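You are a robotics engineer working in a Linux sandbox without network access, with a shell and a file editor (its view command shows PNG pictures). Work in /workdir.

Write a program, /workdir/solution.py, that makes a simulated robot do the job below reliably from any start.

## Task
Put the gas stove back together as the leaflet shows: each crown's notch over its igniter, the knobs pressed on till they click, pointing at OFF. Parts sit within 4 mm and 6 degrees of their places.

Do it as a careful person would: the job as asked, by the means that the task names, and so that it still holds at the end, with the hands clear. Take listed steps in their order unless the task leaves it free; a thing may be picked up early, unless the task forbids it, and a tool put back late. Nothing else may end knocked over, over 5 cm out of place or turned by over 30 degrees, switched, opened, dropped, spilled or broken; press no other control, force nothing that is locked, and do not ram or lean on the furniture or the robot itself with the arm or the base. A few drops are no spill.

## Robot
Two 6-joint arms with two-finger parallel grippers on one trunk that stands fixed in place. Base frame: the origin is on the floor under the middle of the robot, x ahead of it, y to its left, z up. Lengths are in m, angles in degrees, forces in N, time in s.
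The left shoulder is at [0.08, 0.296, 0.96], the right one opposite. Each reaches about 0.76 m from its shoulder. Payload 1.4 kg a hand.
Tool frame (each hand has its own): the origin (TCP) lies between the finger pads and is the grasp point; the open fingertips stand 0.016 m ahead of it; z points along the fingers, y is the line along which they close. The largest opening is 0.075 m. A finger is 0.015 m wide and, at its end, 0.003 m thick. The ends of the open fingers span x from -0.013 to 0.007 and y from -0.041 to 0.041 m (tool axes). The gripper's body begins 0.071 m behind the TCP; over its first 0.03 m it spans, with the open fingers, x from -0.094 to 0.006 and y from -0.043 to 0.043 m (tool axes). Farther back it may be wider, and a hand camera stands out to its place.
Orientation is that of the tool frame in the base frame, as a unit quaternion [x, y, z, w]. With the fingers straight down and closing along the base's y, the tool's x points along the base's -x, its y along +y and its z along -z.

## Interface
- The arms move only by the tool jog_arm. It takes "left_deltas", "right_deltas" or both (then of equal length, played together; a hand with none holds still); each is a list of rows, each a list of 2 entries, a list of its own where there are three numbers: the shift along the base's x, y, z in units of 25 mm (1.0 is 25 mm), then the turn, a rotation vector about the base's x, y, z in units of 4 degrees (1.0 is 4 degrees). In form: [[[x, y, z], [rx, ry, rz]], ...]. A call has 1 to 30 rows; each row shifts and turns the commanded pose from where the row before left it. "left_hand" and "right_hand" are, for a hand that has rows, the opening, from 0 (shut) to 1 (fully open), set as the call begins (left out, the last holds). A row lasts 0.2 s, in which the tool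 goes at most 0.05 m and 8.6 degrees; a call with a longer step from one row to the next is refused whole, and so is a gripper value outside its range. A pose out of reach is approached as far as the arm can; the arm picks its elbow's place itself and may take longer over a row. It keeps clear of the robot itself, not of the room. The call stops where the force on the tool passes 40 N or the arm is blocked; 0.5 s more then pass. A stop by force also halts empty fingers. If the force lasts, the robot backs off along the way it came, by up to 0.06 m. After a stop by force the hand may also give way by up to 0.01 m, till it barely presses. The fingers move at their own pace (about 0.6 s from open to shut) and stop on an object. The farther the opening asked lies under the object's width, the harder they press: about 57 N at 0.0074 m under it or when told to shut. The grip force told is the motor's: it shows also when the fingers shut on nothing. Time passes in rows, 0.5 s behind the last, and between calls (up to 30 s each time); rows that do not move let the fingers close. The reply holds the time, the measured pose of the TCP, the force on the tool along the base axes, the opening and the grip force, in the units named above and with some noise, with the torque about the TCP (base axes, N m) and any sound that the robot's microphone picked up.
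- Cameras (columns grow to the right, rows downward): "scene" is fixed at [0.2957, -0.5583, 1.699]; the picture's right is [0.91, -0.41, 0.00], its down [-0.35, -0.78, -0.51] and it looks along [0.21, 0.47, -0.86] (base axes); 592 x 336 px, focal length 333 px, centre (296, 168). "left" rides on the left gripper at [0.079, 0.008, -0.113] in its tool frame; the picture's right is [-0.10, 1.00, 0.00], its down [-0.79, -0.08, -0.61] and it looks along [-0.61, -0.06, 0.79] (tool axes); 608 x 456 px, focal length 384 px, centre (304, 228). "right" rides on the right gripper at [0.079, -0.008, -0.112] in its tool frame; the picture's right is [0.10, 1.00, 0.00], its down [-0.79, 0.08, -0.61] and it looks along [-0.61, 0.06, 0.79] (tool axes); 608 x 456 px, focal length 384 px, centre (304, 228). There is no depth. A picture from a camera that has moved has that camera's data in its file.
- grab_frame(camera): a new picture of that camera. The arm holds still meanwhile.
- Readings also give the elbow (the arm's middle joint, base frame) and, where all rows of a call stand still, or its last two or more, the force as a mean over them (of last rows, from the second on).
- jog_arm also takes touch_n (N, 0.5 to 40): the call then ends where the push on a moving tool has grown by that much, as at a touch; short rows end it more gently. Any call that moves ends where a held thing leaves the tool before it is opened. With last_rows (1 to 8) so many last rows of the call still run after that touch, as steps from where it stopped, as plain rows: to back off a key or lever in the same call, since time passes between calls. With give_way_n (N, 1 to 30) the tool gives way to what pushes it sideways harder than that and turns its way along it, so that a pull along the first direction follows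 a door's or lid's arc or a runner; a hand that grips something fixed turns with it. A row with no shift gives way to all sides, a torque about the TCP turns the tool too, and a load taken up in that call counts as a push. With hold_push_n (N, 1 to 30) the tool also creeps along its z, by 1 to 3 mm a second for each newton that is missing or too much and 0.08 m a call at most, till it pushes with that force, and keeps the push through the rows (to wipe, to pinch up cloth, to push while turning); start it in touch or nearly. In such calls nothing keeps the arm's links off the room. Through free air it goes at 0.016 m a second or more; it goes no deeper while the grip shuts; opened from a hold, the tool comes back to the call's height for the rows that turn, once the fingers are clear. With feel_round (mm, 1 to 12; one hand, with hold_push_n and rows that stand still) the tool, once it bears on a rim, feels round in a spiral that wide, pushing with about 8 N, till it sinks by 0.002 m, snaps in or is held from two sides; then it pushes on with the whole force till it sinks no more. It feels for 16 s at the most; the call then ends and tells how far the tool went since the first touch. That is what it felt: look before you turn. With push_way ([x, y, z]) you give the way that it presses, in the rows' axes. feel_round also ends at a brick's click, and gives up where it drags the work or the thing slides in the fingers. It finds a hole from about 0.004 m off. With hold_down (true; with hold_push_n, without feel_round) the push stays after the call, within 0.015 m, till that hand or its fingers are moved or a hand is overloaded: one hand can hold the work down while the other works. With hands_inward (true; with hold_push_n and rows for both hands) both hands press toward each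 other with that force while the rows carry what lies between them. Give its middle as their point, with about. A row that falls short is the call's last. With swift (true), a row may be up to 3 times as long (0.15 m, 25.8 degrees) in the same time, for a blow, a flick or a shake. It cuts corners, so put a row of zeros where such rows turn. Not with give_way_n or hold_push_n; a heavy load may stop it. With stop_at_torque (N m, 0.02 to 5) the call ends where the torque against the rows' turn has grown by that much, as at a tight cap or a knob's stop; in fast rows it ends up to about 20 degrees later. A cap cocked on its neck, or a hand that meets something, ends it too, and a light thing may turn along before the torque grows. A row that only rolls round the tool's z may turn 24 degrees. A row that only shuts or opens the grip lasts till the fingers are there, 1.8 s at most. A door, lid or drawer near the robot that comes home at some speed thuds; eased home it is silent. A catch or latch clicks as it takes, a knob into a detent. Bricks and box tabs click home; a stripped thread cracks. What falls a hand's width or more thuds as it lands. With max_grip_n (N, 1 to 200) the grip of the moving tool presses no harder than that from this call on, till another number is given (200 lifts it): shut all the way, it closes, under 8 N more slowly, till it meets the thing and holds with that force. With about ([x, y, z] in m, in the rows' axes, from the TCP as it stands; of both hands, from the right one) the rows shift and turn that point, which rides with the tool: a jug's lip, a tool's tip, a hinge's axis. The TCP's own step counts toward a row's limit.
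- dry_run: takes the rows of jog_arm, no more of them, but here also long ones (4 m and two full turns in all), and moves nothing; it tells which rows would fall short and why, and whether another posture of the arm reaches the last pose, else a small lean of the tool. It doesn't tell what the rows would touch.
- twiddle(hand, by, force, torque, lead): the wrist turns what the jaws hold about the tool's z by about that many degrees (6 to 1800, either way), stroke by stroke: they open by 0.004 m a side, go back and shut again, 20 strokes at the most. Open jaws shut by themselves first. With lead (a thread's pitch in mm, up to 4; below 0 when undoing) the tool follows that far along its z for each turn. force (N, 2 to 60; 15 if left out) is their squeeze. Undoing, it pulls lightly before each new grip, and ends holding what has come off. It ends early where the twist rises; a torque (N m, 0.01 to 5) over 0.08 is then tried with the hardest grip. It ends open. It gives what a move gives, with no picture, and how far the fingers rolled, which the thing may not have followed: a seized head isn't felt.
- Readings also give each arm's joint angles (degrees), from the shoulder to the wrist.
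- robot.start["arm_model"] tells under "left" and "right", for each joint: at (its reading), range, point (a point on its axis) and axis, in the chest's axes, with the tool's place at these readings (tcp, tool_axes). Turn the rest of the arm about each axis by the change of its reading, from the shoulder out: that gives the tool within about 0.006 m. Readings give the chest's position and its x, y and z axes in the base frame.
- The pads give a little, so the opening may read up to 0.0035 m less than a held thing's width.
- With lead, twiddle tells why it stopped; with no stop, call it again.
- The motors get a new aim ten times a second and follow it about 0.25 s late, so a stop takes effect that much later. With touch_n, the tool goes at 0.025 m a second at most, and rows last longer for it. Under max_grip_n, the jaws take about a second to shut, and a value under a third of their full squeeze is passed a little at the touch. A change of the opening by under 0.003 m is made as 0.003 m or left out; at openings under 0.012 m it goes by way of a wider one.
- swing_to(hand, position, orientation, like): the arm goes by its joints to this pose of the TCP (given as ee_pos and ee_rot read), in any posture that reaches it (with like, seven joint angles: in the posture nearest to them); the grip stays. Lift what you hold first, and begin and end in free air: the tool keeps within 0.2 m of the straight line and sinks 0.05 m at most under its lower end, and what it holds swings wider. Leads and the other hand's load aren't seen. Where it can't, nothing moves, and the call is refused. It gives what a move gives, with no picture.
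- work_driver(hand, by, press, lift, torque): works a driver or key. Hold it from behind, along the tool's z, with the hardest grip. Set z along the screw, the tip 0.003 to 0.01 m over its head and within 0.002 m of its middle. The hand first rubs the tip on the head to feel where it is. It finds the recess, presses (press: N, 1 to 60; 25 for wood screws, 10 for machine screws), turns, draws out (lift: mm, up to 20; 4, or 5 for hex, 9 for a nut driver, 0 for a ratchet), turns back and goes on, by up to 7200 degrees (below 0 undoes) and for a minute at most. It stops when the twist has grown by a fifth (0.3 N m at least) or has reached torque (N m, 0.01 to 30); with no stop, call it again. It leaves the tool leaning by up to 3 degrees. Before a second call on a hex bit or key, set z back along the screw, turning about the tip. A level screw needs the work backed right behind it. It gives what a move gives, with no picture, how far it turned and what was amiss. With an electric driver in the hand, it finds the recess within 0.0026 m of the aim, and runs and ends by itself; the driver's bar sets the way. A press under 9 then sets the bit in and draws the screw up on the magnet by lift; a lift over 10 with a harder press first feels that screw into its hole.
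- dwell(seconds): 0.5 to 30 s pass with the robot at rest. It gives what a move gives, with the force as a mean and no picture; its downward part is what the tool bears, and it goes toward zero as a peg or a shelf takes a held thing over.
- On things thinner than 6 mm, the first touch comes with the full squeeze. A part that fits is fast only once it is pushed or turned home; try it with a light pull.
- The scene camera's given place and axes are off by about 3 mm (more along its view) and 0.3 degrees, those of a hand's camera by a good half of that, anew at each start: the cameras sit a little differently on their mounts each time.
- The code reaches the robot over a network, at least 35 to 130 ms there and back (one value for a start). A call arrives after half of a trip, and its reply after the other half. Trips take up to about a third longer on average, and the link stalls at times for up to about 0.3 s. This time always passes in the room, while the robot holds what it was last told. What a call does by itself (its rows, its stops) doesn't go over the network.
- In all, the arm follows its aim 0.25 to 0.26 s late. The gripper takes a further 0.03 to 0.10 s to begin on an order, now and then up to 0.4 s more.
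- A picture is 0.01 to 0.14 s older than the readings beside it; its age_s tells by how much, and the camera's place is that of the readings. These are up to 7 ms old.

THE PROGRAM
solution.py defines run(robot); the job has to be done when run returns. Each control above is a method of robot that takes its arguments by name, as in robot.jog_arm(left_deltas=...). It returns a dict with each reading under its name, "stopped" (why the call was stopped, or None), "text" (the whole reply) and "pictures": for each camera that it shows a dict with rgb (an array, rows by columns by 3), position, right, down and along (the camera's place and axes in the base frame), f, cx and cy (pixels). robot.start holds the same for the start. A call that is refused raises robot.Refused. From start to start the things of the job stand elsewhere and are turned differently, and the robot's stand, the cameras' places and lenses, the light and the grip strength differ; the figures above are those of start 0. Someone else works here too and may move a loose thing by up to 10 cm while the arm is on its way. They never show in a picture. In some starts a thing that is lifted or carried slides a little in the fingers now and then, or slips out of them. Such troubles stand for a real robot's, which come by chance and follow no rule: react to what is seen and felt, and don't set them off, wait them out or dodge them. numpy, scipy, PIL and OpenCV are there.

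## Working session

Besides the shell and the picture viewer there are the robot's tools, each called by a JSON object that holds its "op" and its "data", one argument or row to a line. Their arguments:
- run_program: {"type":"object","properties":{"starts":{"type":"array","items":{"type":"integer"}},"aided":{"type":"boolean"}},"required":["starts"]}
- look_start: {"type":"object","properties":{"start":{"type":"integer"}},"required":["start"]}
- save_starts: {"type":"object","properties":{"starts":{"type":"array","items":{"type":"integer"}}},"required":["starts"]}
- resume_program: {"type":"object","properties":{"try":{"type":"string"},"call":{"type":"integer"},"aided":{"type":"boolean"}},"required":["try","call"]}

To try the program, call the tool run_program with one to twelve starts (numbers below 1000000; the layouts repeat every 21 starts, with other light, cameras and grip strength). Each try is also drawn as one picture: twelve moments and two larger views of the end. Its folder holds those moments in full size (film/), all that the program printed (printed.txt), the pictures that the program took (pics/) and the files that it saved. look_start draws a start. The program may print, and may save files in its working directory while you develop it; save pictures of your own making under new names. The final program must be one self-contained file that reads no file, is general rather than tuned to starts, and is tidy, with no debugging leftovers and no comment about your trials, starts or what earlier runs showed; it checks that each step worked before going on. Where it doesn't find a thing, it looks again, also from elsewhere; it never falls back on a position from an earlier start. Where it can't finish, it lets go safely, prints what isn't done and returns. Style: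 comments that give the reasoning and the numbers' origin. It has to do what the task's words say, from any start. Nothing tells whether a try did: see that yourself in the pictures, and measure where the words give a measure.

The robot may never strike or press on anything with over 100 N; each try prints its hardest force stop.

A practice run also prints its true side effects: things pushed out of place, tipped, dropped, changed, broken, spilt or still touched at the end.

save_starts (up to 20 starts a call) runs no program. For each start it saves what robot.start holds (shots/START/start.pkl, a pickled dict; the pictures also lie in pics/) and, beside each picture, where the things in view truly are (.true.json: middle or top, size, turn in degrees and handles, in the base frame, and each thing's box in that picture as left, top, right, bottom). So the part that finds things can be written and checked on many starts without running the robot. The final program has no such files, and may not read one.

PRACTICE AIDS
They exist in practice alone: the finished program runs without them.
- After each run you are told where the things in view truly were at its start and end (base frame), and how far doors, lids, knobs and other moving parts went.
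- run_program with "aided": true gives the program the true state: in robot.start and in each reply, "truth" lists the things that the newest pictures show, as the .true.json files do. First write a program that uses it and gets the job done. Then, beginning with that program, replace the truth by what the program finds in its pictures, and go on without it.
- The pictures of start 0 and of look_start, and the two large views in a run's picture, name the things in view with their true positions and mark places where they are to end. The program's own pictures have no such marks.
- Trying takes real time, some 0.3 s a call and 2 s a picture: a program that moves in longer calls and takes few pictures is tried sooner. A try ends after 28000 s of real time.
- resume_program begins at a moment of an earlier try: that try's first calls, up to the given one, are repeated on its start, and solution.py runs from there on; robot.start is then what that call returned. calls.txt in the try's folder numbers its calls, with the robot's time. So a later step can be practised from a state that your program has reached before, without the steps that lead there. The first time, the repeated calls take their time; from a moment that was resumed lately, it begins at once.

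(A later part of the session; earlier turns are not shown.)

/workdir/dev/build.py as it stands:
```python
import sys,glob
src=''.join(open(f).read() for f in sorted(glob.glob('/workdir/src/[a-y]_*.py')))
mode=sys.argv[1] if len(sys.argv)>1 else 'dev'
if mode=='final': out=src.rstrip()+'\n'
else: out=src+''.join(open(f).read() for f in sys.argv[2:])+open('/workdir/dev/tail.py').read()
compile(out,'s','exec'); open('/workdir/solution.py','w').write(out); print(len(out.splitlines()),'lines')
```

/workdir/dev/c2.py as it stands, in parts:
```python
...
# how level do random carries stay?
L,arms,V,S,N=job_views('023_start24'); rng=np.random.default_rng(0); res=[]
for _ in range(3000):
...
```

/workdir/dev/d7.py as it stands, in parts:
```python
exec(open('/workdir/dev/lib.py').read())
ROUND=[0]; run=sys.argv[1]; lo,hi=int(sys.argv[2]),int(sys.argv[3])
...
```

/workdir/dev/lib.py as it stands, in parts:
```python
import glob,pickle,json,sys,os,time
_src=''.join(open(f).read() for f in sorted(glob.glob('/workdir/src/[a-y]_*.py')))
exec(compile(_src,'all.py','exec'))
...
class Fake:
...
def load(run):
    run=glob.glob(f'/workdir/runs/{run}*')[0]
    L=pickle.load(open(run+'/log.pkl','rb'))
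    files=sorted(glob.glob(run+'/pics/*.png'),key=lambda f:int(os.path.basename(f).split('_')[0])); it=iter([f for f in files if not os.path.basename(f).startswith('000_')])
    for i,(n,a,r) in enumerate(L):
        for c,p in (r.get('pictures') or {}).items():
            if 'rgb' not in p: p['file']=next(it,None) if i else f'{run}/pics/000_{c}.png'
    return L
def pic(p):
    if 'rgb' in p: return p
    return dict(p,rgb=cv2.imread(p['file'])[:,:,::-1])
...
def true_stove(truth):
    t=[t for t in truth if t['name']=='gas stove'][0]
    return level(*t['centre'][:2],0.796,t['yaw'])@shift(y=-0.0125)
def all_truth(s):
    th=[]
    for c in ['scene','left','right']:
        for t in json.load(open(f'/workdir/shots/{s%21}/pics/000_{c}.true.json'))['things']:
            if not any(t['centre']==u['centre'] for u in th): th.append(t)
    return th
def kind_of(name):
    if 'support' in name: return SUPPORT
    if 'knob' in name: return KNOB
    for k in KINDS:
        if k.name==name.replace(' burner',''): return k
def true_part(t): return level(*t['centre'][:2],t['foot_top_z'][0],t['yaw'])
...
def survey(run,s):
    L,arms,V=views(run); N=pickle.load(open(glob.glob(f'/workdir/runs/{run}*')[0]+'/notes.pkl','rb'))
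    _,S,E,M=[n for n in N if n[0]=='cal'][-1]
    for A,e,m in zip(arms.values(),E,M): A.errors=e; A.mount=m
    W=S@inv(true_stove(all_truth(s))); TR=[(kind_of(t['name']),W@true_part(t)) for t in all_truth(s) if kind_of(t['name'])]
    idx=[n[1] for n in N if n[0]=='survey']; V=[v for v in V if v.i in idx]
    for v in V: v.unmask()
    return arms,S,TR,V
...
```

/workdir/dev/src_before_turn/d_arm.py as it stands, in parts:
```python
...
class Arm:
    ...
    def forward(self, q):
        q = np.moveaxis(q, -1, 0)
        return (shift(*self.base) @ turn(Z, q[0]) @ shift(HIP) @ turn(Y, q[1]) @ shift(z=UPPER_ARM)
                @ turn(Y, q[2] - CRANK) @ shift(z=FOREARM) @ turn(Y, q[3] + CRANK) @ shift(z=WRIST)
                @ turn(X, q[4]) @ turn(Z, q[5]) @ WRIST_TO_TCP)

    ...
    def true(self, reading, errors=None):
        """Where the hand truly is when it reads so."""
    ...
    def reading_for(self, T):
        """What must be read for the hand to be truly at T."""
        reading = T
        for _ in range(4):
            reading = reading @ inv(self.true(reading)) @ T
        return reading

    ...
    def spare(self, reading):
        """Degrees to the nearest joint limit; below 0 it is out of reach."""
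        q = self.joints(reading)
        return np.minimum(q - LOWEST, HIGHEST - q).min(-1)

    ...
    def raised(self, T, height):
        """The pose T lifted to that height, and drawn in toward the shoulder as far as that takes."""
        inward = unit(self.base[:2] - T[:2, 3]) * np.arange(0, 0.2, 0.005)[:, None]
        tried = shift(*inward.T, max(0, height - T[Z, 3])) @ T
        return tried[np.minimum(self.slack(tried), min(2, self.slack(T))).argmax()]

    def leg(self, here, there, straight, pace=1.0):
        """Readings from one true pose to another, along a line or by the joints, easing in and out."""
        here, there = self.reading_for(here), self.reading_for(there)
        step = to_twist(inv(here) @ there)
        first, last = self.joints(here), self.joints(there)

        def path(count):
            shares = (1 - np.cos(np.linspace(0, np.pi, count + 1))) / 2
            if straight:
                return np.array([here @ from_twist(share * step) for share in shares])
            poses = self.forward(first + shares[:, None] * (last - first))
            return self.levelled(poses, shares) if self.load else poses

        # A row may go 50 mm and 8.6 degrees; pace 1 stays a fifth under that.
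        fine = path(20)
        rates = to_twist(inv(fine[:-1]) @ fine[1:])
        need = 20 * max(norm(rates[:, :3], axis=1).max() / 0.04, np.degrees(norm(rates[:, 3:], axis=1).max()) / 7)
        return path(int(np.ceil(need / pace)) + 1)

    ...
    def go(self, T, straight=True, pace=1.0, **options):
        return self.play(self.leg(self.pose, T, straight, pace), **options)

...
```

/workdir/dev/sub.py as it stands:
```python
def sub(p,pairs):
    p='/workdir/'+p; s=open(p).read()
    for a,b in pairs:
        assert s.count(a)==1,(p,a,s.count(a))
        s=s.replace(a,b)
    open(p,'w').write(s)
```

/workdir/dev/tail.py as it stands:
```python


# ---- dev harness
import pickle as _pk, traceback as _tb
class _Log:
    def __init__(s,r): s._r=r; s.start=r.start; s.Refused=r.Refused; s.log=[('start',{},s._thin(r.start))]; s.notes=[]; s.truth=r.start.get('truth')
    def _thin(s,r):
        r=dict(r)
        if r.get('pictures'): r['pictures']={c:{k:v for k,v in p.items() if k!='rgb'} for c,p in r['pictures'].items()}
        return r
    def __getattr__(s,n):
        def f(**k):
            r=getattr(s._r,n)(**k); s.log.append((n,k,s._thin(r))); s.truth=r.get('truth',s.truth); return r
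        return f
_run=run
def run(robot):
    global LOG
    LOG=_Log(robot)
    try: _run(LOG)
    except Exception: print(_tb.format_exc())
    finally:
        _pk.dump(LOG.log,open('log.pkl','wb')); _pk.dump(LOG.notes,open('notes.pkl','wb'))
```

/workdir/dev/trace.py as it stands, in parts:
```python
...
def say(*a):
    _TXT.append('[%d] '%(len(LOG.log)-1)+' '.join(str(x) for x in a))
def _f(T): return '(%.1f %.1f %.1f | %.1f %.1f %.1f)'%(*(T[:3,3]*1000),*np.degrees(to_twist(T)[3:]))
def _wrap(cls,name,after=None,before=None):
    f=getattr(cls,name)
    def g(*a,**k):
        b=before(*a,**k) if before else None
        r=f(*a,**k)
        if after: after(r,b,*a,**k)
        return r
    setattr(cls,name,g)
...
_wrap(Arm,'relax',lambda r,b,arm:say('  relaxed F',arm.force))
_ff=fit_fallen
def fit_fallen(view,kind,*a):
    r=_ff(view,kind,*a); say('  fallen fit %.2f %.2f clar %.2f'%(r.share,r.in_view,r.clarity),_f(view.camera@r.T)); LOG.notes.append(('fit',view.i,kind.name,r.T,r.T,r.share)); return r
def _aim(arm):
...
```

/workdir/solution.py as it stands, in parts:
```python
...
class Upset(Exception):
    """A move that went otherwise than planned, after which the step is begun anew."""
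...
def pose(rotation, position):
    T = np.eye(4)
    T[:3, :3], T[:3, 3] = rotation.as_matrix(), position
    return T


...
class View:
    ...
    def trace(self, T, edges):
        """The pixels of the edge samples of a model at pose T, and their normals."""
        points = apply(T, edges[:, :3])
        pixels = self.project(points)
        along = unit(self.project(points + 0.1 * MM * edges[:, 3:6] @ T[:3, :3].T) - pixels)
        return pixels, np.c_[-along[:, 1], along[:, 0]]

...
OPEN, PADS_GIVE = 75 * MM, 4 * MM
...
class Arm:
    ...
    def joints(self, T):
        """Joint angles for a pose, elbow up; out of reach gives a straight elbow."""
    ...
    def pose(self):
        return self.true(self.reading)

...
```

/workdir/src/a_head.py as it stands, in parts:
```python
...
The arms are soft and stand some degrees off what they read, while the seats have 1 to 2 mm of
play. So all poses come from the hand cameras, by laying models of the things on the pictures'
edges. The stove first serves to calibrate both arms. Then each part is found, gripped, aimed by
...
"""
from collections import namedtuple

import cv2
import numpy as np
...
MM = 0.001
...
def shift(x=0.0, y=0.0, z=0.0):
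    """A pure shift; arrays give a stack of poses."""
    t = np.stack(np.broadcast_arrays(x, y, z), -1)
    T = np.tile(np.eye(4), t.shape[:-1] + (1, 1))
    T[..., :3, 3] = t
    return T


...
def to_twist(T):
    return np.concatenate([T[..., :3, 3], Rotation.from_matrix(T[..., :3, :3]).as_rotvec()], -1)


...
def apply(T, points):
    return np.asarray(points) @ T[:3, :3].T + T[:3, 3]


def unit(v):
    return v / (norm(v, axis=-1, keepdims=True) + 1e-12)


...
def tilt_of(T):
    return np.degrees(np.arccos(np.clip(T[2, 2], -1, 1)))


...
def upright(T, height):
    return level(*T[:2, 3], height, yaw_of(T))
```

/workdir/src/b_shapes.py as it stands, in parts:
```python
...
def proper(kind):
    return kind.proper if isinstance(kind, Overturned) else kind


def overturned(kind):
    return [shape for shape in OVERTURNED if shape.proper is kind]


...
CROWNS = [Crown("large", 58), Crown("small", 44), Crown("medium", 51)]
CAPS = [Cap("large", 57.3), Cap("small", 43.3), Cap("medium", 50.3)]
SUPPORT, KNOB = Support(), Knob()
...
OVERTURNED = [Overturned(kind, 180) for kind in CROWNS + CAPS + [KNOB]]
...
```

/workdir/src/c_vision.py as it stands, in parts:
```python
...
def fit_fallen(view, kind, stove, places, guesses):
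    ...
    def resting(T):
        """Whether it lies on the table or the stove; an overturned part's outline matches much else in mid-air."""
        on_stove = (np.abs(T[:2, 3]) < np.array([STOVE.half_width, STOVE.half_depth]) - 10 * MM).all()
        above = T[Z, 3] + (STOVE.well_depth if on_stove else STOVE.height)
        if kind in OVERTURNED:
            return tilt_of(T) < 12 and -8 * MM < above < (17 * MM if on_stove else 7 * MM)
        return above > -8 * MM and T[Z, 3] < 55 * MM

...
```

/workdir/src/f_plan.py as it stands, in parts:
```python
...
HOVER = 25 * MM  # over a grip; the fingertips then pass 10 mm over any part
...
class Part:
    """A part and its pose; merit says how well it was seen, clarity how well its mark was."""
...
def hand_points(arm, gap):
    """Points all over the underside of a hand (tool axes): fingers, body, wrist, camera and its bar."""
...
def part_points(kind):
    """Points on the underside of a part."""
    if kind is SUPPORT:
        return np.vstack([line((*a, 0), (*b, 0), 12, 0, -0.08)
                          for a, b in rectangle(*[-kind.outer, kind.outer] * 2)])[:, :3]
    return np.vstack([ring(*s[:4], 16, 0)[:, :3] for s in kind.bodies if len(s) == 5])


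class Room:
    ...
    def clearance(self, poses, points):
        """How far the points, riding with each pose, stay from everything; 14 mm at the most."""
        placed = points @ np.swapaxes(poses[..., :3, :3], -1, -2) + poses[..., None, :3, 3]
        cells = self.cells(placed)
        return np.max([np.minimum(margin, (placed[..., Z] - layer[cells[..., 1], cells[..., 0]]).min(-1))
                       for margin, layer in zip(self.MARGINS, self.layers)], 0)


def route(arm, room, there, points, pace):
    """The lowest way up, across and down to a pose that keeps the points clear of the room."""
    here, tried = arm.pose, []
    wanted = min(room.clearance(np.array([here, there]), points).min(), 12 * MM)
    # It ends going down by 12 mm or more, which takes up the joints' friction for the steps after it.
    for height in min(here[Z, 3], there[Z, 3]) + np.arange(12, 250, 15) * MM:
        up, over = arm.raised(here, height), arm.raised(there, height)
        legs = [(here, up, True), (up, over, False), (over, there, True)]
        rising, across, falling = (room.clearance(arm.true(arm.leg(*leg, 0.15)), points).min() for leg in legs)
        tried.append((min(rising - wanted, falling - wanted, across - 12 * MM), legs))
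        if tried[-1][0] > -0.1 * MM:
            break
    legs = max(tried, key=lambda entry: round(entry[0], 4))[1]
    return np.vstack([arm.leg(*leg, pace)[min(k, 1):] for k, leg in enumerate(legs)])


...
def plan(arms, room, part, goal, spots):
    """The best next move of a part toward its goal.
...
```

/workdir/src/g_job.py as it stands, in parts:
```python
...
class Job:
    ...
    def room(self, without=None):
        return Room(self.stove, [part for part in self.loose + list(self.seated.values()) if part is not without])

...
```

View /workdir/dev/s.png

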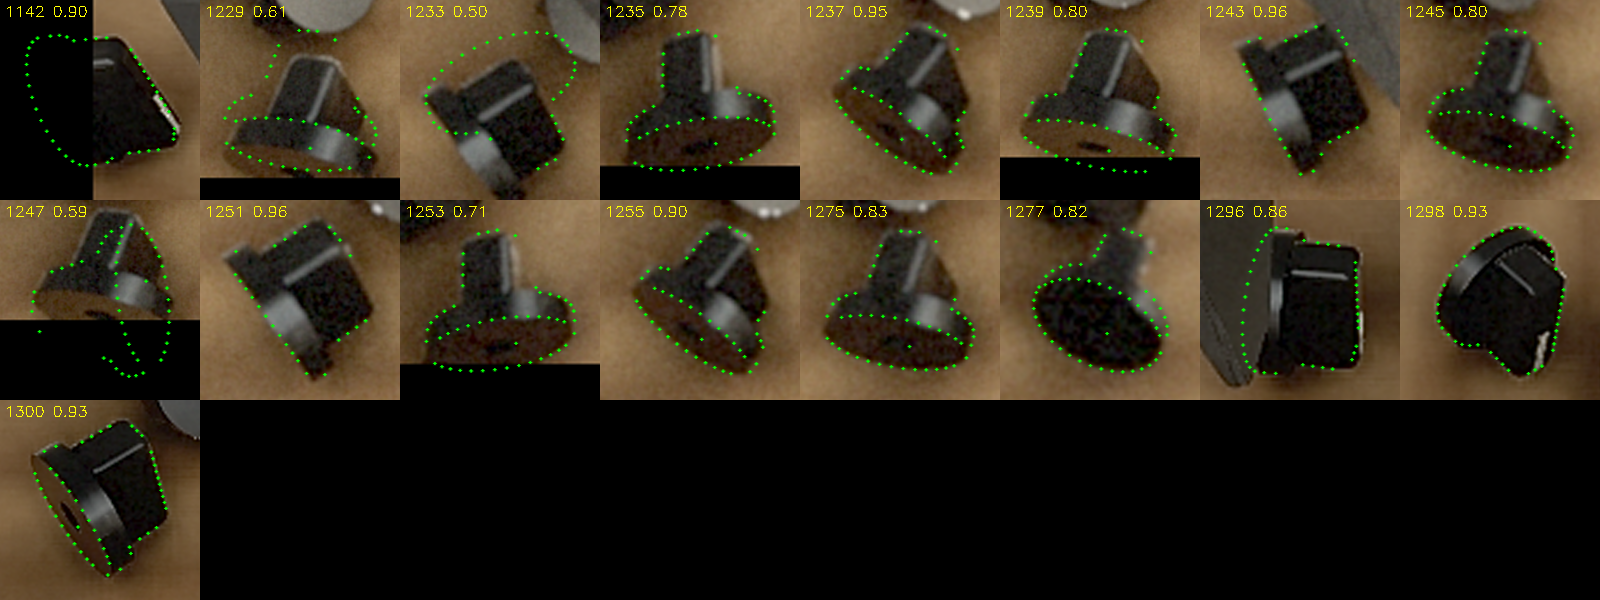

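```bash
cd /workdir; cat > /tmp/e6.py <<'EOF'
exec(open('/workdir/dev/sub.py').read())
sub('src/c_vision.py',[('''tilt_of(T) < 12 and -8 * MM < above''','''tilt_of(T) < 12 and -12 * MM < above''')])
sub('src/d_arm.py',[
('''    def leg(self, here, there, straight, pace=1.0):
        """Readings from one true pose to another, along a line or by the joints, easing in and out."""
''','''    def leg(self, here, there, straight, bow=0, pace=1.0):
        """Readings from one true pose to another, easing in and out.

        They go along a line, or by the joints and bowed that far toward the shoulder.
        """
'''),
('''            poses = self.forward(first + shares[:, None] * (last - first))
''','''            poses = self.forward(first + shares[:, None] * (last - first))
            poses[:, :2, 3] += bow * np.sin(np.pi * shares)[:, None] * unit(self.base[:2] - poses[:, :2, 3])
'''),
('''self.leg(self.pose, T, straight, pace)''','''self.leg(self.pose, T, straight, pace=pace)'''),
])
sub('src/f_plan.py',[
('''    for height in min(here[Z, 3], there[Z, 3]) + np.arange(12, 250, 15) * MM:
        up, over = arm.raised(here, height), arm.raised(there, height)
        legs = [(here, up, True), (up, over, False), (over, there, True)]
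        rising, across, falling = (room.clearance(arm.true(arm.leg(*leg, 0.15)), points).min() for leg in legs)
        tried.append((min(rising - wanted, falling - wanted, across - 12 * MM), legs))
        if tried[-1][0] > -0.1 * MM:
            break
    legs = max(tried, key=lambda entry: round(entry[0], 4))[1]
    return np.vstack([arm.leg(*leg, pace)[min(k, 1):] for k, leg in enumerate(legs)])
''','''    heights = min(here[Z, 3], there[Z, 3]) + np.arange(12, 250, 15) * MM
    # A load goes round things rather than high over them, as it may slip.
    for height, bow in product(heights, (0, 40 * MM, 80 * MM) if arm.load else (0,)):
        up, over = arm.raised(here, height), arm.raised(there, height)
        legs = [(here, up, True), (up, over, False, bow), (over, there, True)]
        paths = [arm.leg(*leg, pace=0.15) for leg in legs]
        if bow and arm.spare(paths[1]).min() < min(1, arm.spare(paths[1][[0, -1]]).min()):
            continue
        rising, across, falling = (room.clearance(arm.true(path), points).min() for path in paths)
        tried.append((min(rising - wanted, falling - wanted, across - 12 * MM), legs))
        if tried[-1][0] > -0.1 * MM:
            break
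    legs = max(tried, key=lambda entry: round(entry[0], 4))[1]
    return np.vstack([arm.leg(*leg, pace=pace)[min(k, 1):] for k, leg in enumerate(legs)])
'''),
])
sub('src/a_head.py',[('from collections import namedtuple\n','from collections import namedtuple\nfrom itertools import product\n')])
EOF
python3 /tmp/e6.py; cat > dev/d8.py <<'EOF'
# nominal plans and carry heights on all layouts, with one run's calibration; argv: src dir, layouts
import sys
_l=open('/workdir/dev/lib.py').read().replace('/workdir/src/',sys.argv[1]+'/'); exec(_l)
run='023_start24'; L=load(run); st=dict(L[0][2]); st['pictures']={c:pic(p) for c,p in st['pictures'].items()}; rb=Fake(st); arms={h:Arm(rb,h) for h in('left','right')}
c=[n for n in pickle.load(open(glob.glob(f'/workdir/runs/{run}*')[0]+'/notes.pkl','rb')) if n[0]=='cal'][-1]
for h,(e,m) in c[2].items(): arms[h].errors=e; arms[h].mount=m
H={}
for s in eval(sys.argv[2]):
    job=Job.__new__(Job); job.arms=[arms['right'],arms['left']]; job.stove=true_stove(all_truth(s)); job.seated={}; job.spots=[]
    job.loose=[Part(kind_of(t['name']),upright(true_part(t),job.table)) for t in all_truth(s) if kind_of(t['name'])]; out=''; t0=time.time()
    for kinds in (CROWNS,CAPS,[SUPPORT]*3,[KNOB]*3):
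        for col in (0,2,1):
            k=kinds[col]; cand=[p for p in job.loose if p.kind is k]
            if not cand or (k in CAPS and (CROWNS[col],col) not in job.seated): out+=' ?'; continue
            seat=job.seat(k,col); part=min(cand,key=lambda p:job.plan(p,seat).cost); out+=' '+k.name.split()[-1][:2]
            for n in range(4):
                mv=job.plan(part,seat); A=mv.arm
                if not np.isfinite(mv.cost): out+='INF'; break
                A.load,A.held=part,inv(mv.grip); A.reading=A.reading_for(shift(z=.03)@part.T@mv.grip); A.gap=k.width
                pts=np.vstack([hand_points(A,A.gap),apply(A.held,part_points(k))]); room=job.room(part)
                path=route(A,room,shift(z=k.entry+.018 if mv.final else HOVER)@mv.target@mv.grip,pts,.6)
                top=((A.true(path)@A.held)[:,2,3].max()-job.table)*1000; H.setdefault(k.name.split()[-1],[]).append(top)
                steps=to_twist(inv(path[:-1])@path[1:]); assert norm(steps[:,:3],axis=1).max()<.05 and np.degrees(norm(steps[:,3:],axis=1)).max()<8.6
                out+='%s%d'%('' if n==0 else '/',top)+('!' if room.clearance(A.true(path),pts).min()<.002 else '')+('R' if A.spare(path).min()<0 else '')
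                A.load=None; job.spots.append(part.T); part.T=mv.target
                if mv.final: break
            job.loose.remove(part); job.seated[k,col]=part
    print(s,out,'%.0fs'%(time.time()-t0),flush=True)
print({k:np.percentile(v,[50,75,90,100]).round().tolist() for k,v in H.items()})
EOF
export OMP_NUM_THREADS=1; (timeout 560 python3 dev/d8.py /workdir/dev/src_before_turn "range(21)" > /tmp/a.txt 2>&1 & timeout 560 python3 dev/d8.py /workdir/src "range(21)" > /tmp/b.txt 2>&1; wait); cat /tmp/a.txt /tmp/b.txt
```

```text
0  cr37/88 cr102 cr117 ca93 ca94 ca106 su103 su37/132 su37/223 kn88 kn38/89 kn117 18s
1  cr117 cr102 cr117 ca93 ca94 ca103 su103 su269! su147 kn88 kn89 kn37/89 18s
2  cr37/91 cr102 cr37/90 ca93 ca94 ca96 su116 su192 su268 kn88 kn89 kn38/102 22s
3  cr37/86 cr37/97 cr90 ca38/93 ca94 ca95 su222 su162 su197 kn88 kn89 kn83/102 25s
4  cr96 cr102 cr89 ca93 ca94 ca97 su117 su207 su267 kn88 kn89 kn37/89 19s
5  cr37/102 cr102 cr37/103 ca93 ca94 ca103 su116 su102 su267 kn88 kn89 kn37/102 21s
6  cr88 cr102 cr37/104 ca93 ca95 ca106 su206 su207 su153 kn89 kn37/89 kn102 22s
7  cr37/88 cr90 cr132 ca101 ca94 ca101 su102 su192 su160 kn89 kn89 kn97 20s
8  cr96 cr94 cr104 ca93 ca94 ca99 su116 su102 su117 kn89 kn37/89 kn37/117 19s
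9  cr117 cr102 cr95 ca93 ca94 ca100 su119 su237 su266 kn88 kn89 kn37/102 18s
10  cr93 cr117 cr100 ca93 ca94 ca95 su124 su102 su263/129 kn89 kn89 kn37/89 20s
11  cr37/89 cr102 cr117 ca93 ca94 ca94 su107 su207 su267! kn88 kn89 kn38/89 20s
12  cr102 cr37/94 cr102 ca94 ca94 ca95 su120 su163 su112/119 kn89 kn89 kn117 20s
13  cr92 cr87 cr98 ca93 ca94 ca95 su104 su102 su209 kn88 kn89 kn37/89 20s
14  cr37/96 cr102 cr102 ca101 ca101 ca103 su101 su268! su117 kn88 kn89 kn102 18s
15  cr95 cr37/91 cr132 ca93 ca95 ca98 su123 su207 su267 kn88 kn89 kn98/89 19s
16  cr102 cr102 cr117 ca93 ca94 ca98 su103 su237 su141 kn88 kn89 kn89 18s
17  cr37/96 cr102 cr97 ca94 ca96 ca95 su104 su237 su156 kn88 kn89 kn40/89 20s
18  cr90 cr104 cr117 ca101 ca95 ca98 su110 su222 su252 kn88 kn89 kn89 19s
19  cr96 cr88 cr98 ca101 ca94 ca95 su105 su207 su117 kn89 kn89 kn102 18s
20  cr117 cr102 cr102 ca94 ca94 ca95 su109 su237 su203/118 kn88 kn89 kn37/89 19s
{'crown': [97.0, 102.0, 117.0, 132.0], 'cap': [94.0, 98.0, 102.0, 107.0], 'support': [144.0, 213.0, 267.0, 269.0], 'knob': [89.0, 89.0, 102.0, 117.0]}
0  cr37/88 cr102 cr102 ca93 ca94 ca94 su103 su37/117 su37/117 kn88 kn38/89 kn102 19s
1  cr117 cr102 cr102 ca93 ca94 ca103 su103 su241 su147 kn88 kn89 kn37/89 21s
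2  cr37/91 cr102 cr37/90 ca93 ca94 ca96 su116 su102 su119 kn88 kn89 kn38/89 22s
3  cr37/86 cr37/97 cr90 ca38/93 ca94 ca94 su102 su102 su149 kn88 kn89 kn37/89 26s
4  cr96 cr102 cr89 ca93 ca94 ca97 su117 su102 su132 kn88 kn89 kn37/89 20s
5  cr37/87 cr102 cr37/103 ca93 ca94 ca94 su116 su102 su192 kn88 kn89 kn37/89 22s
6  cr88 cr87 cr37/87 ca93 ca94 ca94 su101 su102 su153 kn89 kn37/89 kn89 23s
7  cr37/88 cr90 cr117 ca93 ca94 ca94 su102 su102 su160 kn89 kn89 kn89 22s
8  cr96 cr94 cr88 ca93 ca94 ca94 su116 su102 su117 kn89 kn37/89 kn37/89 20s
9  cr117 cr102 cr95 ca93 ca94 ca100 su119 su102 su117 kn88 kn89 kn37/89 19s
10  cr93 cr102 cr100 ca93 ca94 ca95 su124 su102 su248/112 kn89 kn89 kn37/89 23s
11  cr37/89 cr102 cr102 ca93 ca94 ca94 su107 su102 su117 kn88 kn89 kn38/89 21s
12  cr102 cr37/94 cr87 ca94 ca94 ca94 su120 su102 su97/119 kn89 kn89 kn102 21s
13  cr92 cr87 cr98 ca93 ca94 ca95 su104 su102 su120 kn88 kn89 kn37/89 21s
14  cr37/96 cr102 cr102 ca93 ca94 ca94 su101 su105 su117 kn88 kn89 kn102 19s
15  cr95 cr37/91 cr117 ca93 ca94 ca94 su123 su102 su117 kn88 kn89 kn37/89 20s
16  cr102 cr102 cr102 ca93 ca94 ca98 su103 su102 su141 kn88 kn89 kn89 18s
17  cr37/96 cr102 cr97 ca94 ca94 ca95 su104 su192 su156 kn88 kn89 kn40/89 21s
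18  cr90 cr104 cr102 ca101 ca94 ca94 su110 su102 su117 kn88 kn89 kn89 19s
19  cr96 cr88 cr98 ca93 ca94 ca94 su105 su102 su117 kn89 kn89 kn89 17s
20  cr117 cr102 cr87 ca94 ca94 ca94 su109 su105 su190/118 kn88 kn89 kn37/89 20s
{'crown': [95.0, 102.0, 102.0, 117.0], 'cap': [94.0, 94.0, 96.0, 104.0], 'support': [112.0, 119.0, 154.0, 249.0], 'knob': [89.0, 89.0, 89.0, 102.0]}
```

```bash
cd /workdir; cat > dev/drop2.py <<'EOF'

# ---- dev: lets parts fall during a carry and flips crowns, to exercise the turn-over; supports are carried without drops
import random as _rnd
_DROP={'when':None,'left':0,'flip':False}
def _truth(kind):
    kind=proper(kind); key='support' if kind is SUPPORT else 'knob' if kind is KNOB else kind.name.replace(' ',' burner ')
    return [([round(c*1000) for c in t['centre']],t['yaw'],'tilt',t['tilt']) for t in (LOG.truth or []) if key in t['name']]
_mount1=Job.mount
def _mount(job,kind,column):
    _DROP['left']=0 if kind in CROWNS or kind is SUPPORT else 1
    _DROP['flip']=kind in CROWNS and _rnd.random()<.6
    if kind in CAPS and (CROWNS[column],column) not in job.seated: return
    try: _mount1(job,kind,column)
    except GiveUp as r: print('GAVE UP',r); say('!! GAVE UP',r)
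Job.mount=_mount
_choose1=Job.choose
def _choose(job,kind,goal):
    part=_choose1(job,kind,goal)
    if _DROP['flip']:
        _DROP['flip']=False; say('  FLIP',kind.name); part.kind=overturned(kind)[0]; part.T=part.T@shift(z=kind.under)
    return part
Job.choose=_choose
_secure1=Job.secure
Job.secure=lambda job,kind,column: (kind,column) in job.seated and _secure1(job,kind,column)
_pick1=Job.pick
def _pick(job,part,m):
    _DROP['when']='travel' if _DROP['left'] and m.final else None
    return _pick1(job,part,m)
Job.pick=_pick
_play1=Arm.play
def _play2(arm,path,opening=None,rest=1,**o):
    if arm.load and _DROP['when'] and len(path)>18:
        _DROP['when']=None; _DROP['left']-=1; path=np.array(path); k=_rnd.randint(int(.25*len(path)),int(.55*len(path)))
        _play1(arm,path[:k+1],rest=0); load,arm.load=arm.load,None
        say('  DROP',load.kind.name,k,len(path),_f(load.T))
        _play1(arm,path[k:k+3],min(OPEN,load.kind.width+.01),rest=0); load.T=arm.pose@arm.held
        _play1(arm,[arm.reading],0,rest=4)
        raise Upset('was dropped')
    return _play1(arm,path,opening,rest,**o)
Arm.play=_play2
_wrap(Job,'find_fallen',lambda r,b,job,part:say('   as','overturned %.0f'%tilt_of(part.kind.own_pose) if part.kind in OVERTURNED else 'upright','truth',_truth(part.kind)))
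_wrap(Job,'tip_back',None,lambda job,arm,target:say('TIP',_f(target),'q',arm.joints(target@inv(arm.held)).round()))
_wrap(View,'shows_stub',lambda r,b,v,T:say('  stub',r,'el %.0f'%np.degrees(np.arcsin(unit(inv(T)[:3,3])[2]))))
EOF
python3 - <<'EOF'
exec(open('/workdir/dev/sub.py').read())
sub('dev/trace.py',[('''_ff=fit_fallen
def fit_fallen(view,kind,*a):
    r=_ff(view,kind,*a); say('  fallen fit %.2f %.2f clar %.2f'%(r.share,r.in_view,r.clarity),''','''_ff=fit_any_way_up
def fit_any_way_up(view,kind,*a):
    r=_ff(view,kind,*a); say('  fallen fit %.2f %.2f clar %.2f'%(r.share,r.in_view,r.clarity),'over %.0f'%tilt_of(r.kind.own_pose) if r.kind in OVERTURNED else '',''')])
EOF
python3 dev/build.py dev dev/trace.py dev/drop2.py; python3 -m pyflakes solution.py 2>&1 | head
```

```text
1927 lines
python3.13: No module named pyflakes
```

{"op": "run_program", "data": {
  "starts": [2,10,4],
  "aided": true
}}

```text
start 2: the program ran to its end; ended at 1888 s after 1017 calls; force stops 0; side effects: none; picture: runs/027_start2/film.png
truly, at the start (base frame, m): gas stove middle [0.596, -0.022, 0.776], turned -89.0 degrees; large burner crown middle [0.394, 0.072, 0.751], turned 72.0 degrees; large burner cap middle [0.401, -0.026, 0.746], turned -59.0 degrees; square pan support middle [0.63, 0.325, 0.762], turned -161.0 degrees; small burner crown middle [0.479, -0.345, 0.751], turned 75.0 degrees; small burner cap middle [0.499, -0.444, 0.746], turned -16.0 degrees; square pan support middle [0.466, 0.286, 0.762], turned -82.0 degrees; medium burner crown middle [0.566, -0.304, 0.751], turned -17.0 degrees; medium burner cap middle [0.404, -0.111, 0.746], turned -83.0 degrees; square pan support middle [0.647, -0.421, 0.762], turned 4.0 degrees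; control knob middle [0.373, 0.148, 0.751], turned 1.0 degrees; control knob middle [0.343, -0.25, 0.751], turned -37.0 degrees; control knob middle [0.371, 0.4, 0.751], turned 177.0 degrees
truly, at the end (base frame, m): gas stove middle [0.596, -0.022, 0.776], turned -89.0 degrees; large burner crown middle [0.615, 0.114, 0.805], turned -89.0 degrees; large burner cap middle [0.616, 0.115, 0.816], turned -24.0 degrees; square pan support middle [0.618, -0.021, 0.814], turned -179.0 degrees; small burner crown middle [0.618, -0.022, 0.805], turned -89.0 degrees; small burner cap middle [0.617, -0.022, 0.816], turned 19.0 degrees; square pan support middle [0.615, 0.113, 0.814], turned -89.0 degrees; medium burner crown middle [0.62, -0.157, 0.805], turned -89.0 degrees; medium burner cap middle [0.62, -0.158, 0.816], turned -93.0 degrees; square pan support middle [0.62, -0.156, 0.814], turned 1.0 degrees; control knob middle [0.508, -0.023, 0.812], turned -89.0 degrees; control knob middle [0.51, -0.158, 0.812], turned -89.0 degrees; control knob middle [0.506, 0.112, 0.812], turned -89.0 degrees
The large cap was dropped.
The medium cap was dropped.
The small cap was dropped.
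The knob was dropped.
The knob is not where it was.
The knob was dropped.
The knob was dropped.
The stove is put together.

start 10: the program ran to its end; ended at 2682 s after 1344 calls; force stops 0; side effects: none; picture: runs/027_start10/film.png
truly, at the start (base frame, m): gas stove middle [0.665, -0.059, 0.776], turned -86.0 degrees; large burner crown middle [0.467, 0.104, 0.751], turned -72.0 degrees; large burner cap middle [0.466, -0.052, 0.746], turned -114.0 degrees; square pan support middle [0.759, 0.266, 0.762], turned 160.0 degrees; small burner crown middle [0.468, -0.406, 0.751], turned -138.0 degrees; small burner cap middle [0.538, -0.505, 0.746], turned -171.0 degrees; square pan support middle [0.457, 0.251, 0.762], turned -15.0 degrees; medium burner crown middle [0.431, -0.314, 0.751], turned 10.0 degrees; medium burner cap middle [0.478, -0.205, 0.746], turned 81.0 degrees; square pan support middle [0.668, -0.458, 0.762], turned 61.0 degrees; control knob middle [0.39, 0.119, 0.751], turned 175.0 degrees; control knob middle [0.439, -0.14, 0.751], turned -8.0 degrees; control knob middle [0.511, 0.441, 0.751], turned 41.0 degrees
truly, at the end (base frame, m): gas stove middle [0.665, -0.059, 0.776], turned -86.0 degrees; large burner crown middle [0.677, 0.078, 0.805], turned -87.0 degrees; large burner cap middle [0.494, -0.049, 0.746], turned -106.0 degrees; square pan support middle [0.687, -0.059, 0.814], turned 94.0 degrees; small burner crown middle [0.687, -0.058, 0.805], turned -86.0 degrees; small burner cap middle [0.686, -0.059, 0.816], turned -129.0 degrees; square pan support middle [0.677, 0.077, 0.814], turned 4.0 degrees; medium burner crown middle [0.697, -0.192, 0.805], turned -86.0 degrees; medium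 burner cap middle [0.697, -0.191, 0.816], turned 78.0 degrees; square pan support middle [0.696, -0.192, 0.814], turned 94.0 degrees; control knob middle [0.586, -0.2, 0.812], turned -86.0 degrees; control knob middle [0.567, 0.069, 0.812], turned -86.0 degrees; control knob middle [0.577, -0.066, 0.812], turned -86.0 degrees
The large crown has left its place.
The large cap was dropped.
GAVE UP the large cap is out of reach
The medium cap was dropped.
The small cap was dropped.
The knob was dropped.
The knob was dropped.
The knob was dropped.
The knob is not where it was.
The knob was not gripped.
The knob was not gripped.
The knob is not where it was.
The stove is put together.

start 4: the program ran to its end; ended at 2693 s after 1349 calls; force stops 0; side effects: none; picture: runs/027_start4/film.png
truly, at the start (base frame, m): gas stove middle [0.594, -0.049, 0.776], turned -91.0 degrees; large burner crown middle [0.402, 0.119, 0.751], turned -134.0 degrees; large burner cap middle [0.376, -0.017, 0.746], turned 147.0 degrees; square pan support middle [0.663, 0.315, 0.762], turned 141.0 degrees; small burner crown middle [0.471, -0.407, 0.751], turned -84.0 degrees; small burner cap middle [0.454, -0.504, 0.746], turned 176.0 degrees; square pan support middle [0.458, 0.249, 0.762], turned 165.0 degrees; medium burner crown middle [0.482, -0.316, 0.751], turned -5.0 degrees; medium burner cap middle [0.381, -0.334, 0.746], turned 105.0 degrees; square pan support middle [0.646, -0.386, 0.762], turned 162.0 degrees; control knob middle [0.353, 0.233, 0.751], turned -172.0 degrees; control knob middle [0.365, -0.174, 0.751], turned -113.0 degrees; control knob middle [0.454, 0.368, 0.751], turned 97.0 degrees
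truly, at the end (base frame, m): gas stove middle [0.594, -0.049, 0.776], turned -91.0 degrees; large burner crown middle [0.617, 0.087, 0.805], turned -91.0 degrees; large burner cap middle [0.459, 0.026, 0.747], turned -2.0 degrees; square pan support middle [0.616, -0.05, 0.814], turned 179.0 degrees; small burner crown middle [0.615, -0.05, 0.805], turned -90.0 degrees; small burner cap middle [0.614, -0.05, 0.816], turned -144.0 degrees; square pan support middle [0.617, 0.085, 0.814], turned 179.0 degrees; medium burner crown middle [0.613, -0.184, 0.805], turned -91.0 degrees; medium burner cap middle [0.613, -0.184, 0.816], turned 115.0 degrees; square pan support middle [0.613, -0.185, 0.814], turned 179.0 degrees; control knob middle [0.507, 0.087, 0.812], turned -91.0 degrees; control knob middle [0.503, -0.183, 0.812], turned -91.0 degrees; control knob middle [0.505, -0.048, 0.812], turned -90.0 degrees
The small crown is not where it was.
The large cap was dropped.
The large cap is upside down.
The large cap was not gripped.
The large cap is upside down.
The large cap was not gripped.
GAVE UP the large cap is out of reach
The medium cap was dropped.
The medium cap is upside down.
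The small cap was dropped.
The small cap is upside down.
The knob was dropped.
The knob was dropped.
The knob was dropped.
The stove is put together.
```

```bash
cd /workdir; for s in 10 4; do echo "=== $s"; awk '/== mount large cap/{p=1} /== mount medium cap/{p=0} p' runs/027_start$s/trace.txt | cut -c1-210; done
```

```text
=== 10
[347] == mount large cap 0
[349] pick left lean 50 (465.1 -49.0 743.7 | 0.0 0.0 0.0) clarity 0.00 cost 7 askew 0 q [-32.  50.  95.  -4.  35.  35.]
[353]   refit True 0.65 (-2.3 -3.1 0.4 | -0.2 0.1 0.0)
[360]   lower 0.3 calls 7 (-0.5 -0.5 0.3 | 0.1 0.1 -0.0) F [-0.8  0.4  1.2]
[361]   refit True 0.81 (-0.3 -0.4 -0.3 | -0.2 0.0 -0.0)
[365]   lower -0.7 calls 4 (0.1 -0.1 -0.7 | 0.1 0.2 0.0) F [-2.1  0.   0.7]
[368]   rise (-1.2 0.7 24.6 | 0.1 0.3 -0.2)
[369]   refit True 0.79 (0.2 0.2 0.0 | 0.3 0.0 0.1)
[369] picked (0.2 0.2 0.8 | 0.1 -0.2 0.1) gap 0.0569
[369]   stub False el 12
[369] insert q [-20.  60.  60.  10.  -4.  -3.]
[370]   DROP large cap 11 34 (494.3 -46.9 833.1 | -0.3 -0.3 7.4)
[371]   heard thud F [-3.8  2.2  0.9]
[372] put back False
[374]   rise (0.5 -0.5 30.1 | 0.2 0.5 -0.0)
[378]   fallen fit 0.63 1.00 clar 0.00  (493.1 -50.4 742.3 | -8.3 0.1 0.6)
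[380]   fallen fit 0.68 1.00 clar 0.00  (495.2 -53.8 736.8 | -5.9 -5.1 1.7)
[380] fallen large cap (521.2 -40.7 843.3 | -1.6 -2.1 12.7) -> (495.2 -53.8 736.8 | -5.9 -5.1 1.7)
[380]    as upright truth [([494, -49, 746], -106.0, 'tilt', 0)]
[380] !! GAVE UP the large cap is out of reach
=== 4
[303] == mount large cap 0
[305] pick left lean 35 (367.0 -14.9 748.8 | 0.0 0.0 -3.4) clarity 0.00 cost 6 askew -0 q [-40.  36. 111.   6.  23.  38.]
[309]   refit True 0.65 (-0.6 -2.2 -0.7 | 0.1 -0.2 -0.0)
[315]   lower 0.5 calls 6 (-0.3 0.4 0.5 | 0.1 -0.1 -0.2) F [-0.5  0.9  0.7]
[316]   refit True 0.73 (-0.1 -0.6 0.3 | -0.2 -0.1 0.0)
[320]   lower -1.1 calls 4 (-0.2 0.3 -1.1 | -0.0 0.2 0.2) F [-1.9  1.   1. ]
[323]   rise (-0.9 -0.7 26.2 | 0.1 0.2 -0.1)
[324]   refit True 0.96 (0.0 0.5 -0.6 | -0.3 0.5 0.1)
[324] picked (0.1 0.1 0.6 | -0.2 0.3 -0.1) gap 0.057
[324]   stub False el 28
[324] insert q [-21.  54.  61.  30.  -1.  -1.]
[325]   DROP large cap 14 32 (458.0 -1.2 830.3 | -0.3 -0.4 17.9)
[327] put back False
[329]   rise (-0.9 1.3 29.8 | 0.4 0.6 0.0)
[333]   fallen fit 0.66 1.00 clar 0.00  (711.1 -96.4 808.2 | 12.9 7.1 2.8)
[336]   fallen fit 0.54 0.69 clar 0.00  (840.8 -209.8 767.5 | -3.9 18.1 -3.8)
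[338]   fallen fit 0.25 1.00 clar 0.00  (713.4 -97.0 810.5 | 18.5 5.9 2.3)
[340]   fallen fit 0.55 1.00 clar 0.00  (913.5 -223.7 757.7 | 0.5 -8.0 1.3)
[342]   fallen fit 0.23 1.00 clar 0.00  (709.3 -103.2 808.7 | 13.1 3.0 2.4)
[342] fallen large cap (493.7 6.8 840.6 | -1.3 -1.6 25.4) -> None
[342]    as upright truth [([417, -2, 747], 9.0, 'tilt', 180)]
[352]   fallen fit 0.62 0.91 clar 0.00  (482.5 260.6 769.2 | -10.4 -0.9 1.4)
[355]   fallen fit 0.58 0.61 clar 0.00  (400.0 7.5 744.4 | 8.4 10.0 0.9)
[357]   fallen fit 0.00 1.00 clar 0.00  (602.7 314.7 745.1 | 12.2 12.0 2.7)
[359]   fallen fit 0.66 0.52 clar 0.00  (401.4 5.4 748.3 | -3.4 8.9 1.8)
[361]   fallen fit 1.00 1.00 clar 0.00  (405.1 -2.4 747.2 | 0.0 0.7 -0.1)
[361] fallen large cap (493.7 6.8 840.6 | -1.3 -1.6 25.4) -> None
[361]    as upright truth [([417, -2, 747], 9.0, 'tilt', 180)]
[392]   fallen fit 0.00 1.00 clar 0.00  (407.4 -0.9 749.0 | 0.5 0.5 1.7)
[394]   fallen fit 0.00 1.00 clar 0.00  (407.7 -0.6 749.3 | 0.0 0.0 -0.0)
[396]   fallen fit 0.00 1.00 clar 0.00  (407.6 -1.9 748.9 | 0.9 0.6 1.8)
[398]   fallen fit 0.00 1.00 clar 0.00  (407.3 -1.6 749.5 | 0.4 0.6 1.7)
[400]   fallen fit 0.00 1.00 clar 0.00  (406.7 -1.3 749.1 | 0.9 0.6 0.0)
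[400] fallen large cap (404.0 -0.9 748.8 | 0.0 0.0 2.0) -> None
[400]    as upright truth [([417, -2, 747], 9.0, 'tilt', 180)]
[404]   fallen fit 0.64 1.00 clar 0.00  (825.9 -299.7 855.2 | -3.2 2.9 -5.6)
[406]   fallen fit 0.55 1.00 clar 0.00  (909.9 -148.4 752.3 | -13.4 11.2 -2.6)
[406] fallen large cap (805.7 -310.2 748.8 | 0.0 0.0 0.0) -> None
[406]    as upright truth []
[431] pick left lean 35 (406.3 -2.9 748.8 | 0.0 0.0 -0.2) clarity 0.00 cost 6 askew -0 q [-40.  36. 112.  -3.   6.   9.]
[433]   refit True 0.77 (0.5 1.3 -4.5 | 0.3 0.3 0.0)
[441]   lower -1.2 calls 8 (-0.4 0.2 -1.2 | 0.1 0.2 -0.0) F [-0.6  1.1  1. ]
[442]   refit True 0.76 (-0.5 -0.2 -0.7 | 0.2 0.2 0.0)
[446]   lower -0.3 calls 4 (0.5 -0.3 -0.3 | -0.1 0.0 -0.0) F [-0.6  0.6  0.6]
[449]   rise (-0.6 -0.2 24.9 | 0.2 0.1 -0.1)
[450]   refit True 0.94 (0.2 -0.8 -0.3 | -0.5 -0.2 -0.1)
[450] picked (-0.1 -0.3 -0.0 | -0.4 -0.2 -0.0) gap 0.0566
[450]   stub True el 29
[450] put back True
[458]   lower 13.2 calls 7 (3.5 -2.8 13.2 | -0.7 -0.6 -0.3) F [ 3.7 -2.7 -3.8]
[460]   rise (-0.5 0.6 36.6 | 0.1 0.0 0.0)
[460] pick right lean 45 (410.2 -5.5 750.4 | -0.7 -0.3 -0.5) clarity 0.00 cost 7 askew -0 q [ 38.  35. 124. -23.  -8.  -9.]
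[464]   refit True 0.94 (-0.4 0.3 0.2 | 0.7 0.1 -0.0)
[470]   lower 0.6 calls 6 (-0.1 -0.1 0.6 | 0.2 0.1 0.2) F [-0.5 -0.5  0.7]
[471]   refit True 0.80 (1.4 0.3 4.0 | -0.3 0.2 0.0)
[473]   lower -1.8 calls 2 (0.1 -0.3 -1.8 | -0.3 0.0 -0.2) F [-0.8 -0.9  1.1]
[474] put back False
[476]   rise (-1.2 -1.6 32.5 | -0.2 0.2 -0.0)
[480]   fallen fit 0.00 1.00 clar 0.00  (411.1 -4.8 748.9 | 0.4 0.8 -0.5)
[482]   fallen fit 0.00 1.00 clar 0.00  (411.1 -4.4 749.1 | -0.1 -0.0 -0.0)
[484]   fallen fit 0.00 1.00 clar 0.00  (411.2 -5.5 748.7 | 0.7 0.6 -0.2)
[486]   fallen fit 1.00 1.00 clar 0.00  (410.8 -5.1 748.6 | 0.4 0.0 -1.3)
[488]   fallen fit 0.00 1.00 clar 0.00  (410.0 -4.1 748.6 | 0.8 0.3 0.0)
[488] fallen large cap (411.1 -4.9 754.6 | -0.3 0.0 -0.5) -> None
[488]    as upright truth [([420, -6, 747], 11.0, 'tilt', 180)]
[492]   !! reach
[495]   fallen fit 0.76 0.49 clar 0.00  (375.6 -93.2 744.9 | 18.9 12.8 1.8)
[498]   fallen fit 0.98 1.00 clar 0.00  (409.6 -5.7 747.8 | -0.1 0.4 2.7)
[500]   fallen fit 0.00 1.00 clar 0.00  (410.4 -4.8 748.7 | 0.7 0.9 -0.1)
[502]   fallen fit 0.17 0.69 clar 0.00  (223.3 106.6 754.0 | -10.8 7.0 -2.5)
[504]   fallen fit 0.00 1.00 clar 0.00  (410.5 -4.6 748.8 | 0.7 0.1 -0.0)
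[504] fallen large cap (215.7 95.1 748.8 | 0.0 0.0 -2.3) -> None
[504]    as upright truth [([420, -6, 747], 11.0, 'tilt', 180)]
[514]   fallen fit 0.00 1.00 clar 0.00  (411.0 -4.3 748.9 | 0.7 0.5 -0.5)
[516]   fallen fit 0.00 1.00 clar 0.00  (411.1 -4.5 748.9 | -0.1 -0.1 0.0)
[518]   fallen fit 0.00 1.00 clar 0.00  (411.3 -5.4 748.7 | 0.7 0.6 -0.5)
[520]   fallen fit 0.00 1.00 clar 0.00  (410.4 -4.7 748.9 | 0.4 0.0 -0.5)
[522]   fallen fit 1.00 1.00 clar 0.00  (410.9 -4.8 748.4 | 0.9 -0.3 -0.5)
[522] fallen large cap (411.1 -4.9 754.6 | -0.3 0.0 -0.5) -> None
[522]    as upright truth [([420, -6, 747], 11.0, 'tilt', 180)]
[547] pick left lean 35 (409.7 -5.7 748.8 | 0.0 0.0 1.8) clarity 0.00 cost 6 askew -0 q [-39.  38. 110.  -1.  11.  16.]
[549]   refit True 0.75 (0.7 0.4 -4.4 | 0.3 0.2 0.0)
[559]   lower -1.0 calls 10 (-0.2 0.2 -1.0 | 0.1 -0.1 -0.1) F [-0.2  1.2  0.1]
[560]   refit True 0.72 (-0.7 -0.8 -0.4 | 0.3 0.2 0.0)
[561]   lower 0.4 calls 1 (0.5 0.3 0.4 | -0.1 -0.3 0.0) F [-0.8  1.7  0.3]
[564]   rise (-0.8 1.3 25.1 | 0.3 0.4 -0.1)
[565]   refit True 0.82 (0.4 -0.4 0.2 | -0.0 -0.1 0.0)
[565] picked (0.4 -0.4 -0.2 | 0.0 0.1 0.0) gap 0.0562
[565]   stub True el 28
[565] put back True
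[573]   lower 12.2 calls 7 (2.8 -3.6 12.2 | -0.8 -0.4 -0.2) F [-0.8  0.1 -1.9]
[575]   rise (-1.6 2.0 35.7 | 0.2 0.3 0.0)
[575] pick right lean 45 (413.7 -10.1 750.3 | -0.2 -0.1 1.7) clarity 0.00 cost 7 askew 0 q [ 39.  34. 125. -24.  -2.  -2.]
[579]   refit True 0.96 (0.3 -0.1 -0.0 | 0.4 -0.1 -0.0)
[587]   lower -0.4 calls 8 (0.5 -0.3 -0.4 | -0.1 -0.2 -0.1) F [0.  0.3 0.7]
[588]   refit True 0.87 (0.7 -0.4 -0.3 | 0.0 0.1 0.0)
[590]   lower 0.6 calls 2 (-0.4 -0.3 0.6 | 0.1 0.2 -0.0) F [-0.2  0.   0.8]
[591] put back False
[593]   rise (-1.7 -1.6 32.2 | -0.3 0.2 -0.1)
[597]   fallen fit 0.69 1.00 clar 0.00  (448.9 29.1 747.6 | 2.0 1.1 -8.4)
[599]   fallen fit 0.74 1.00 clar 0.00  (449.6 31.2 744.2 | 3.3 1.8 1.5)
[599] fallen large cap (414.7 -10.6 749.9 | 0.2 -0.1 1.7) -> (449.6 31.2 748.8 | 0.0 0.0 1.5)
[599]    as upright truth [([459, 26, 747], -2.0, 'tilt', 180)]
[599] !! GAVE UP the large cap is out of reach
```

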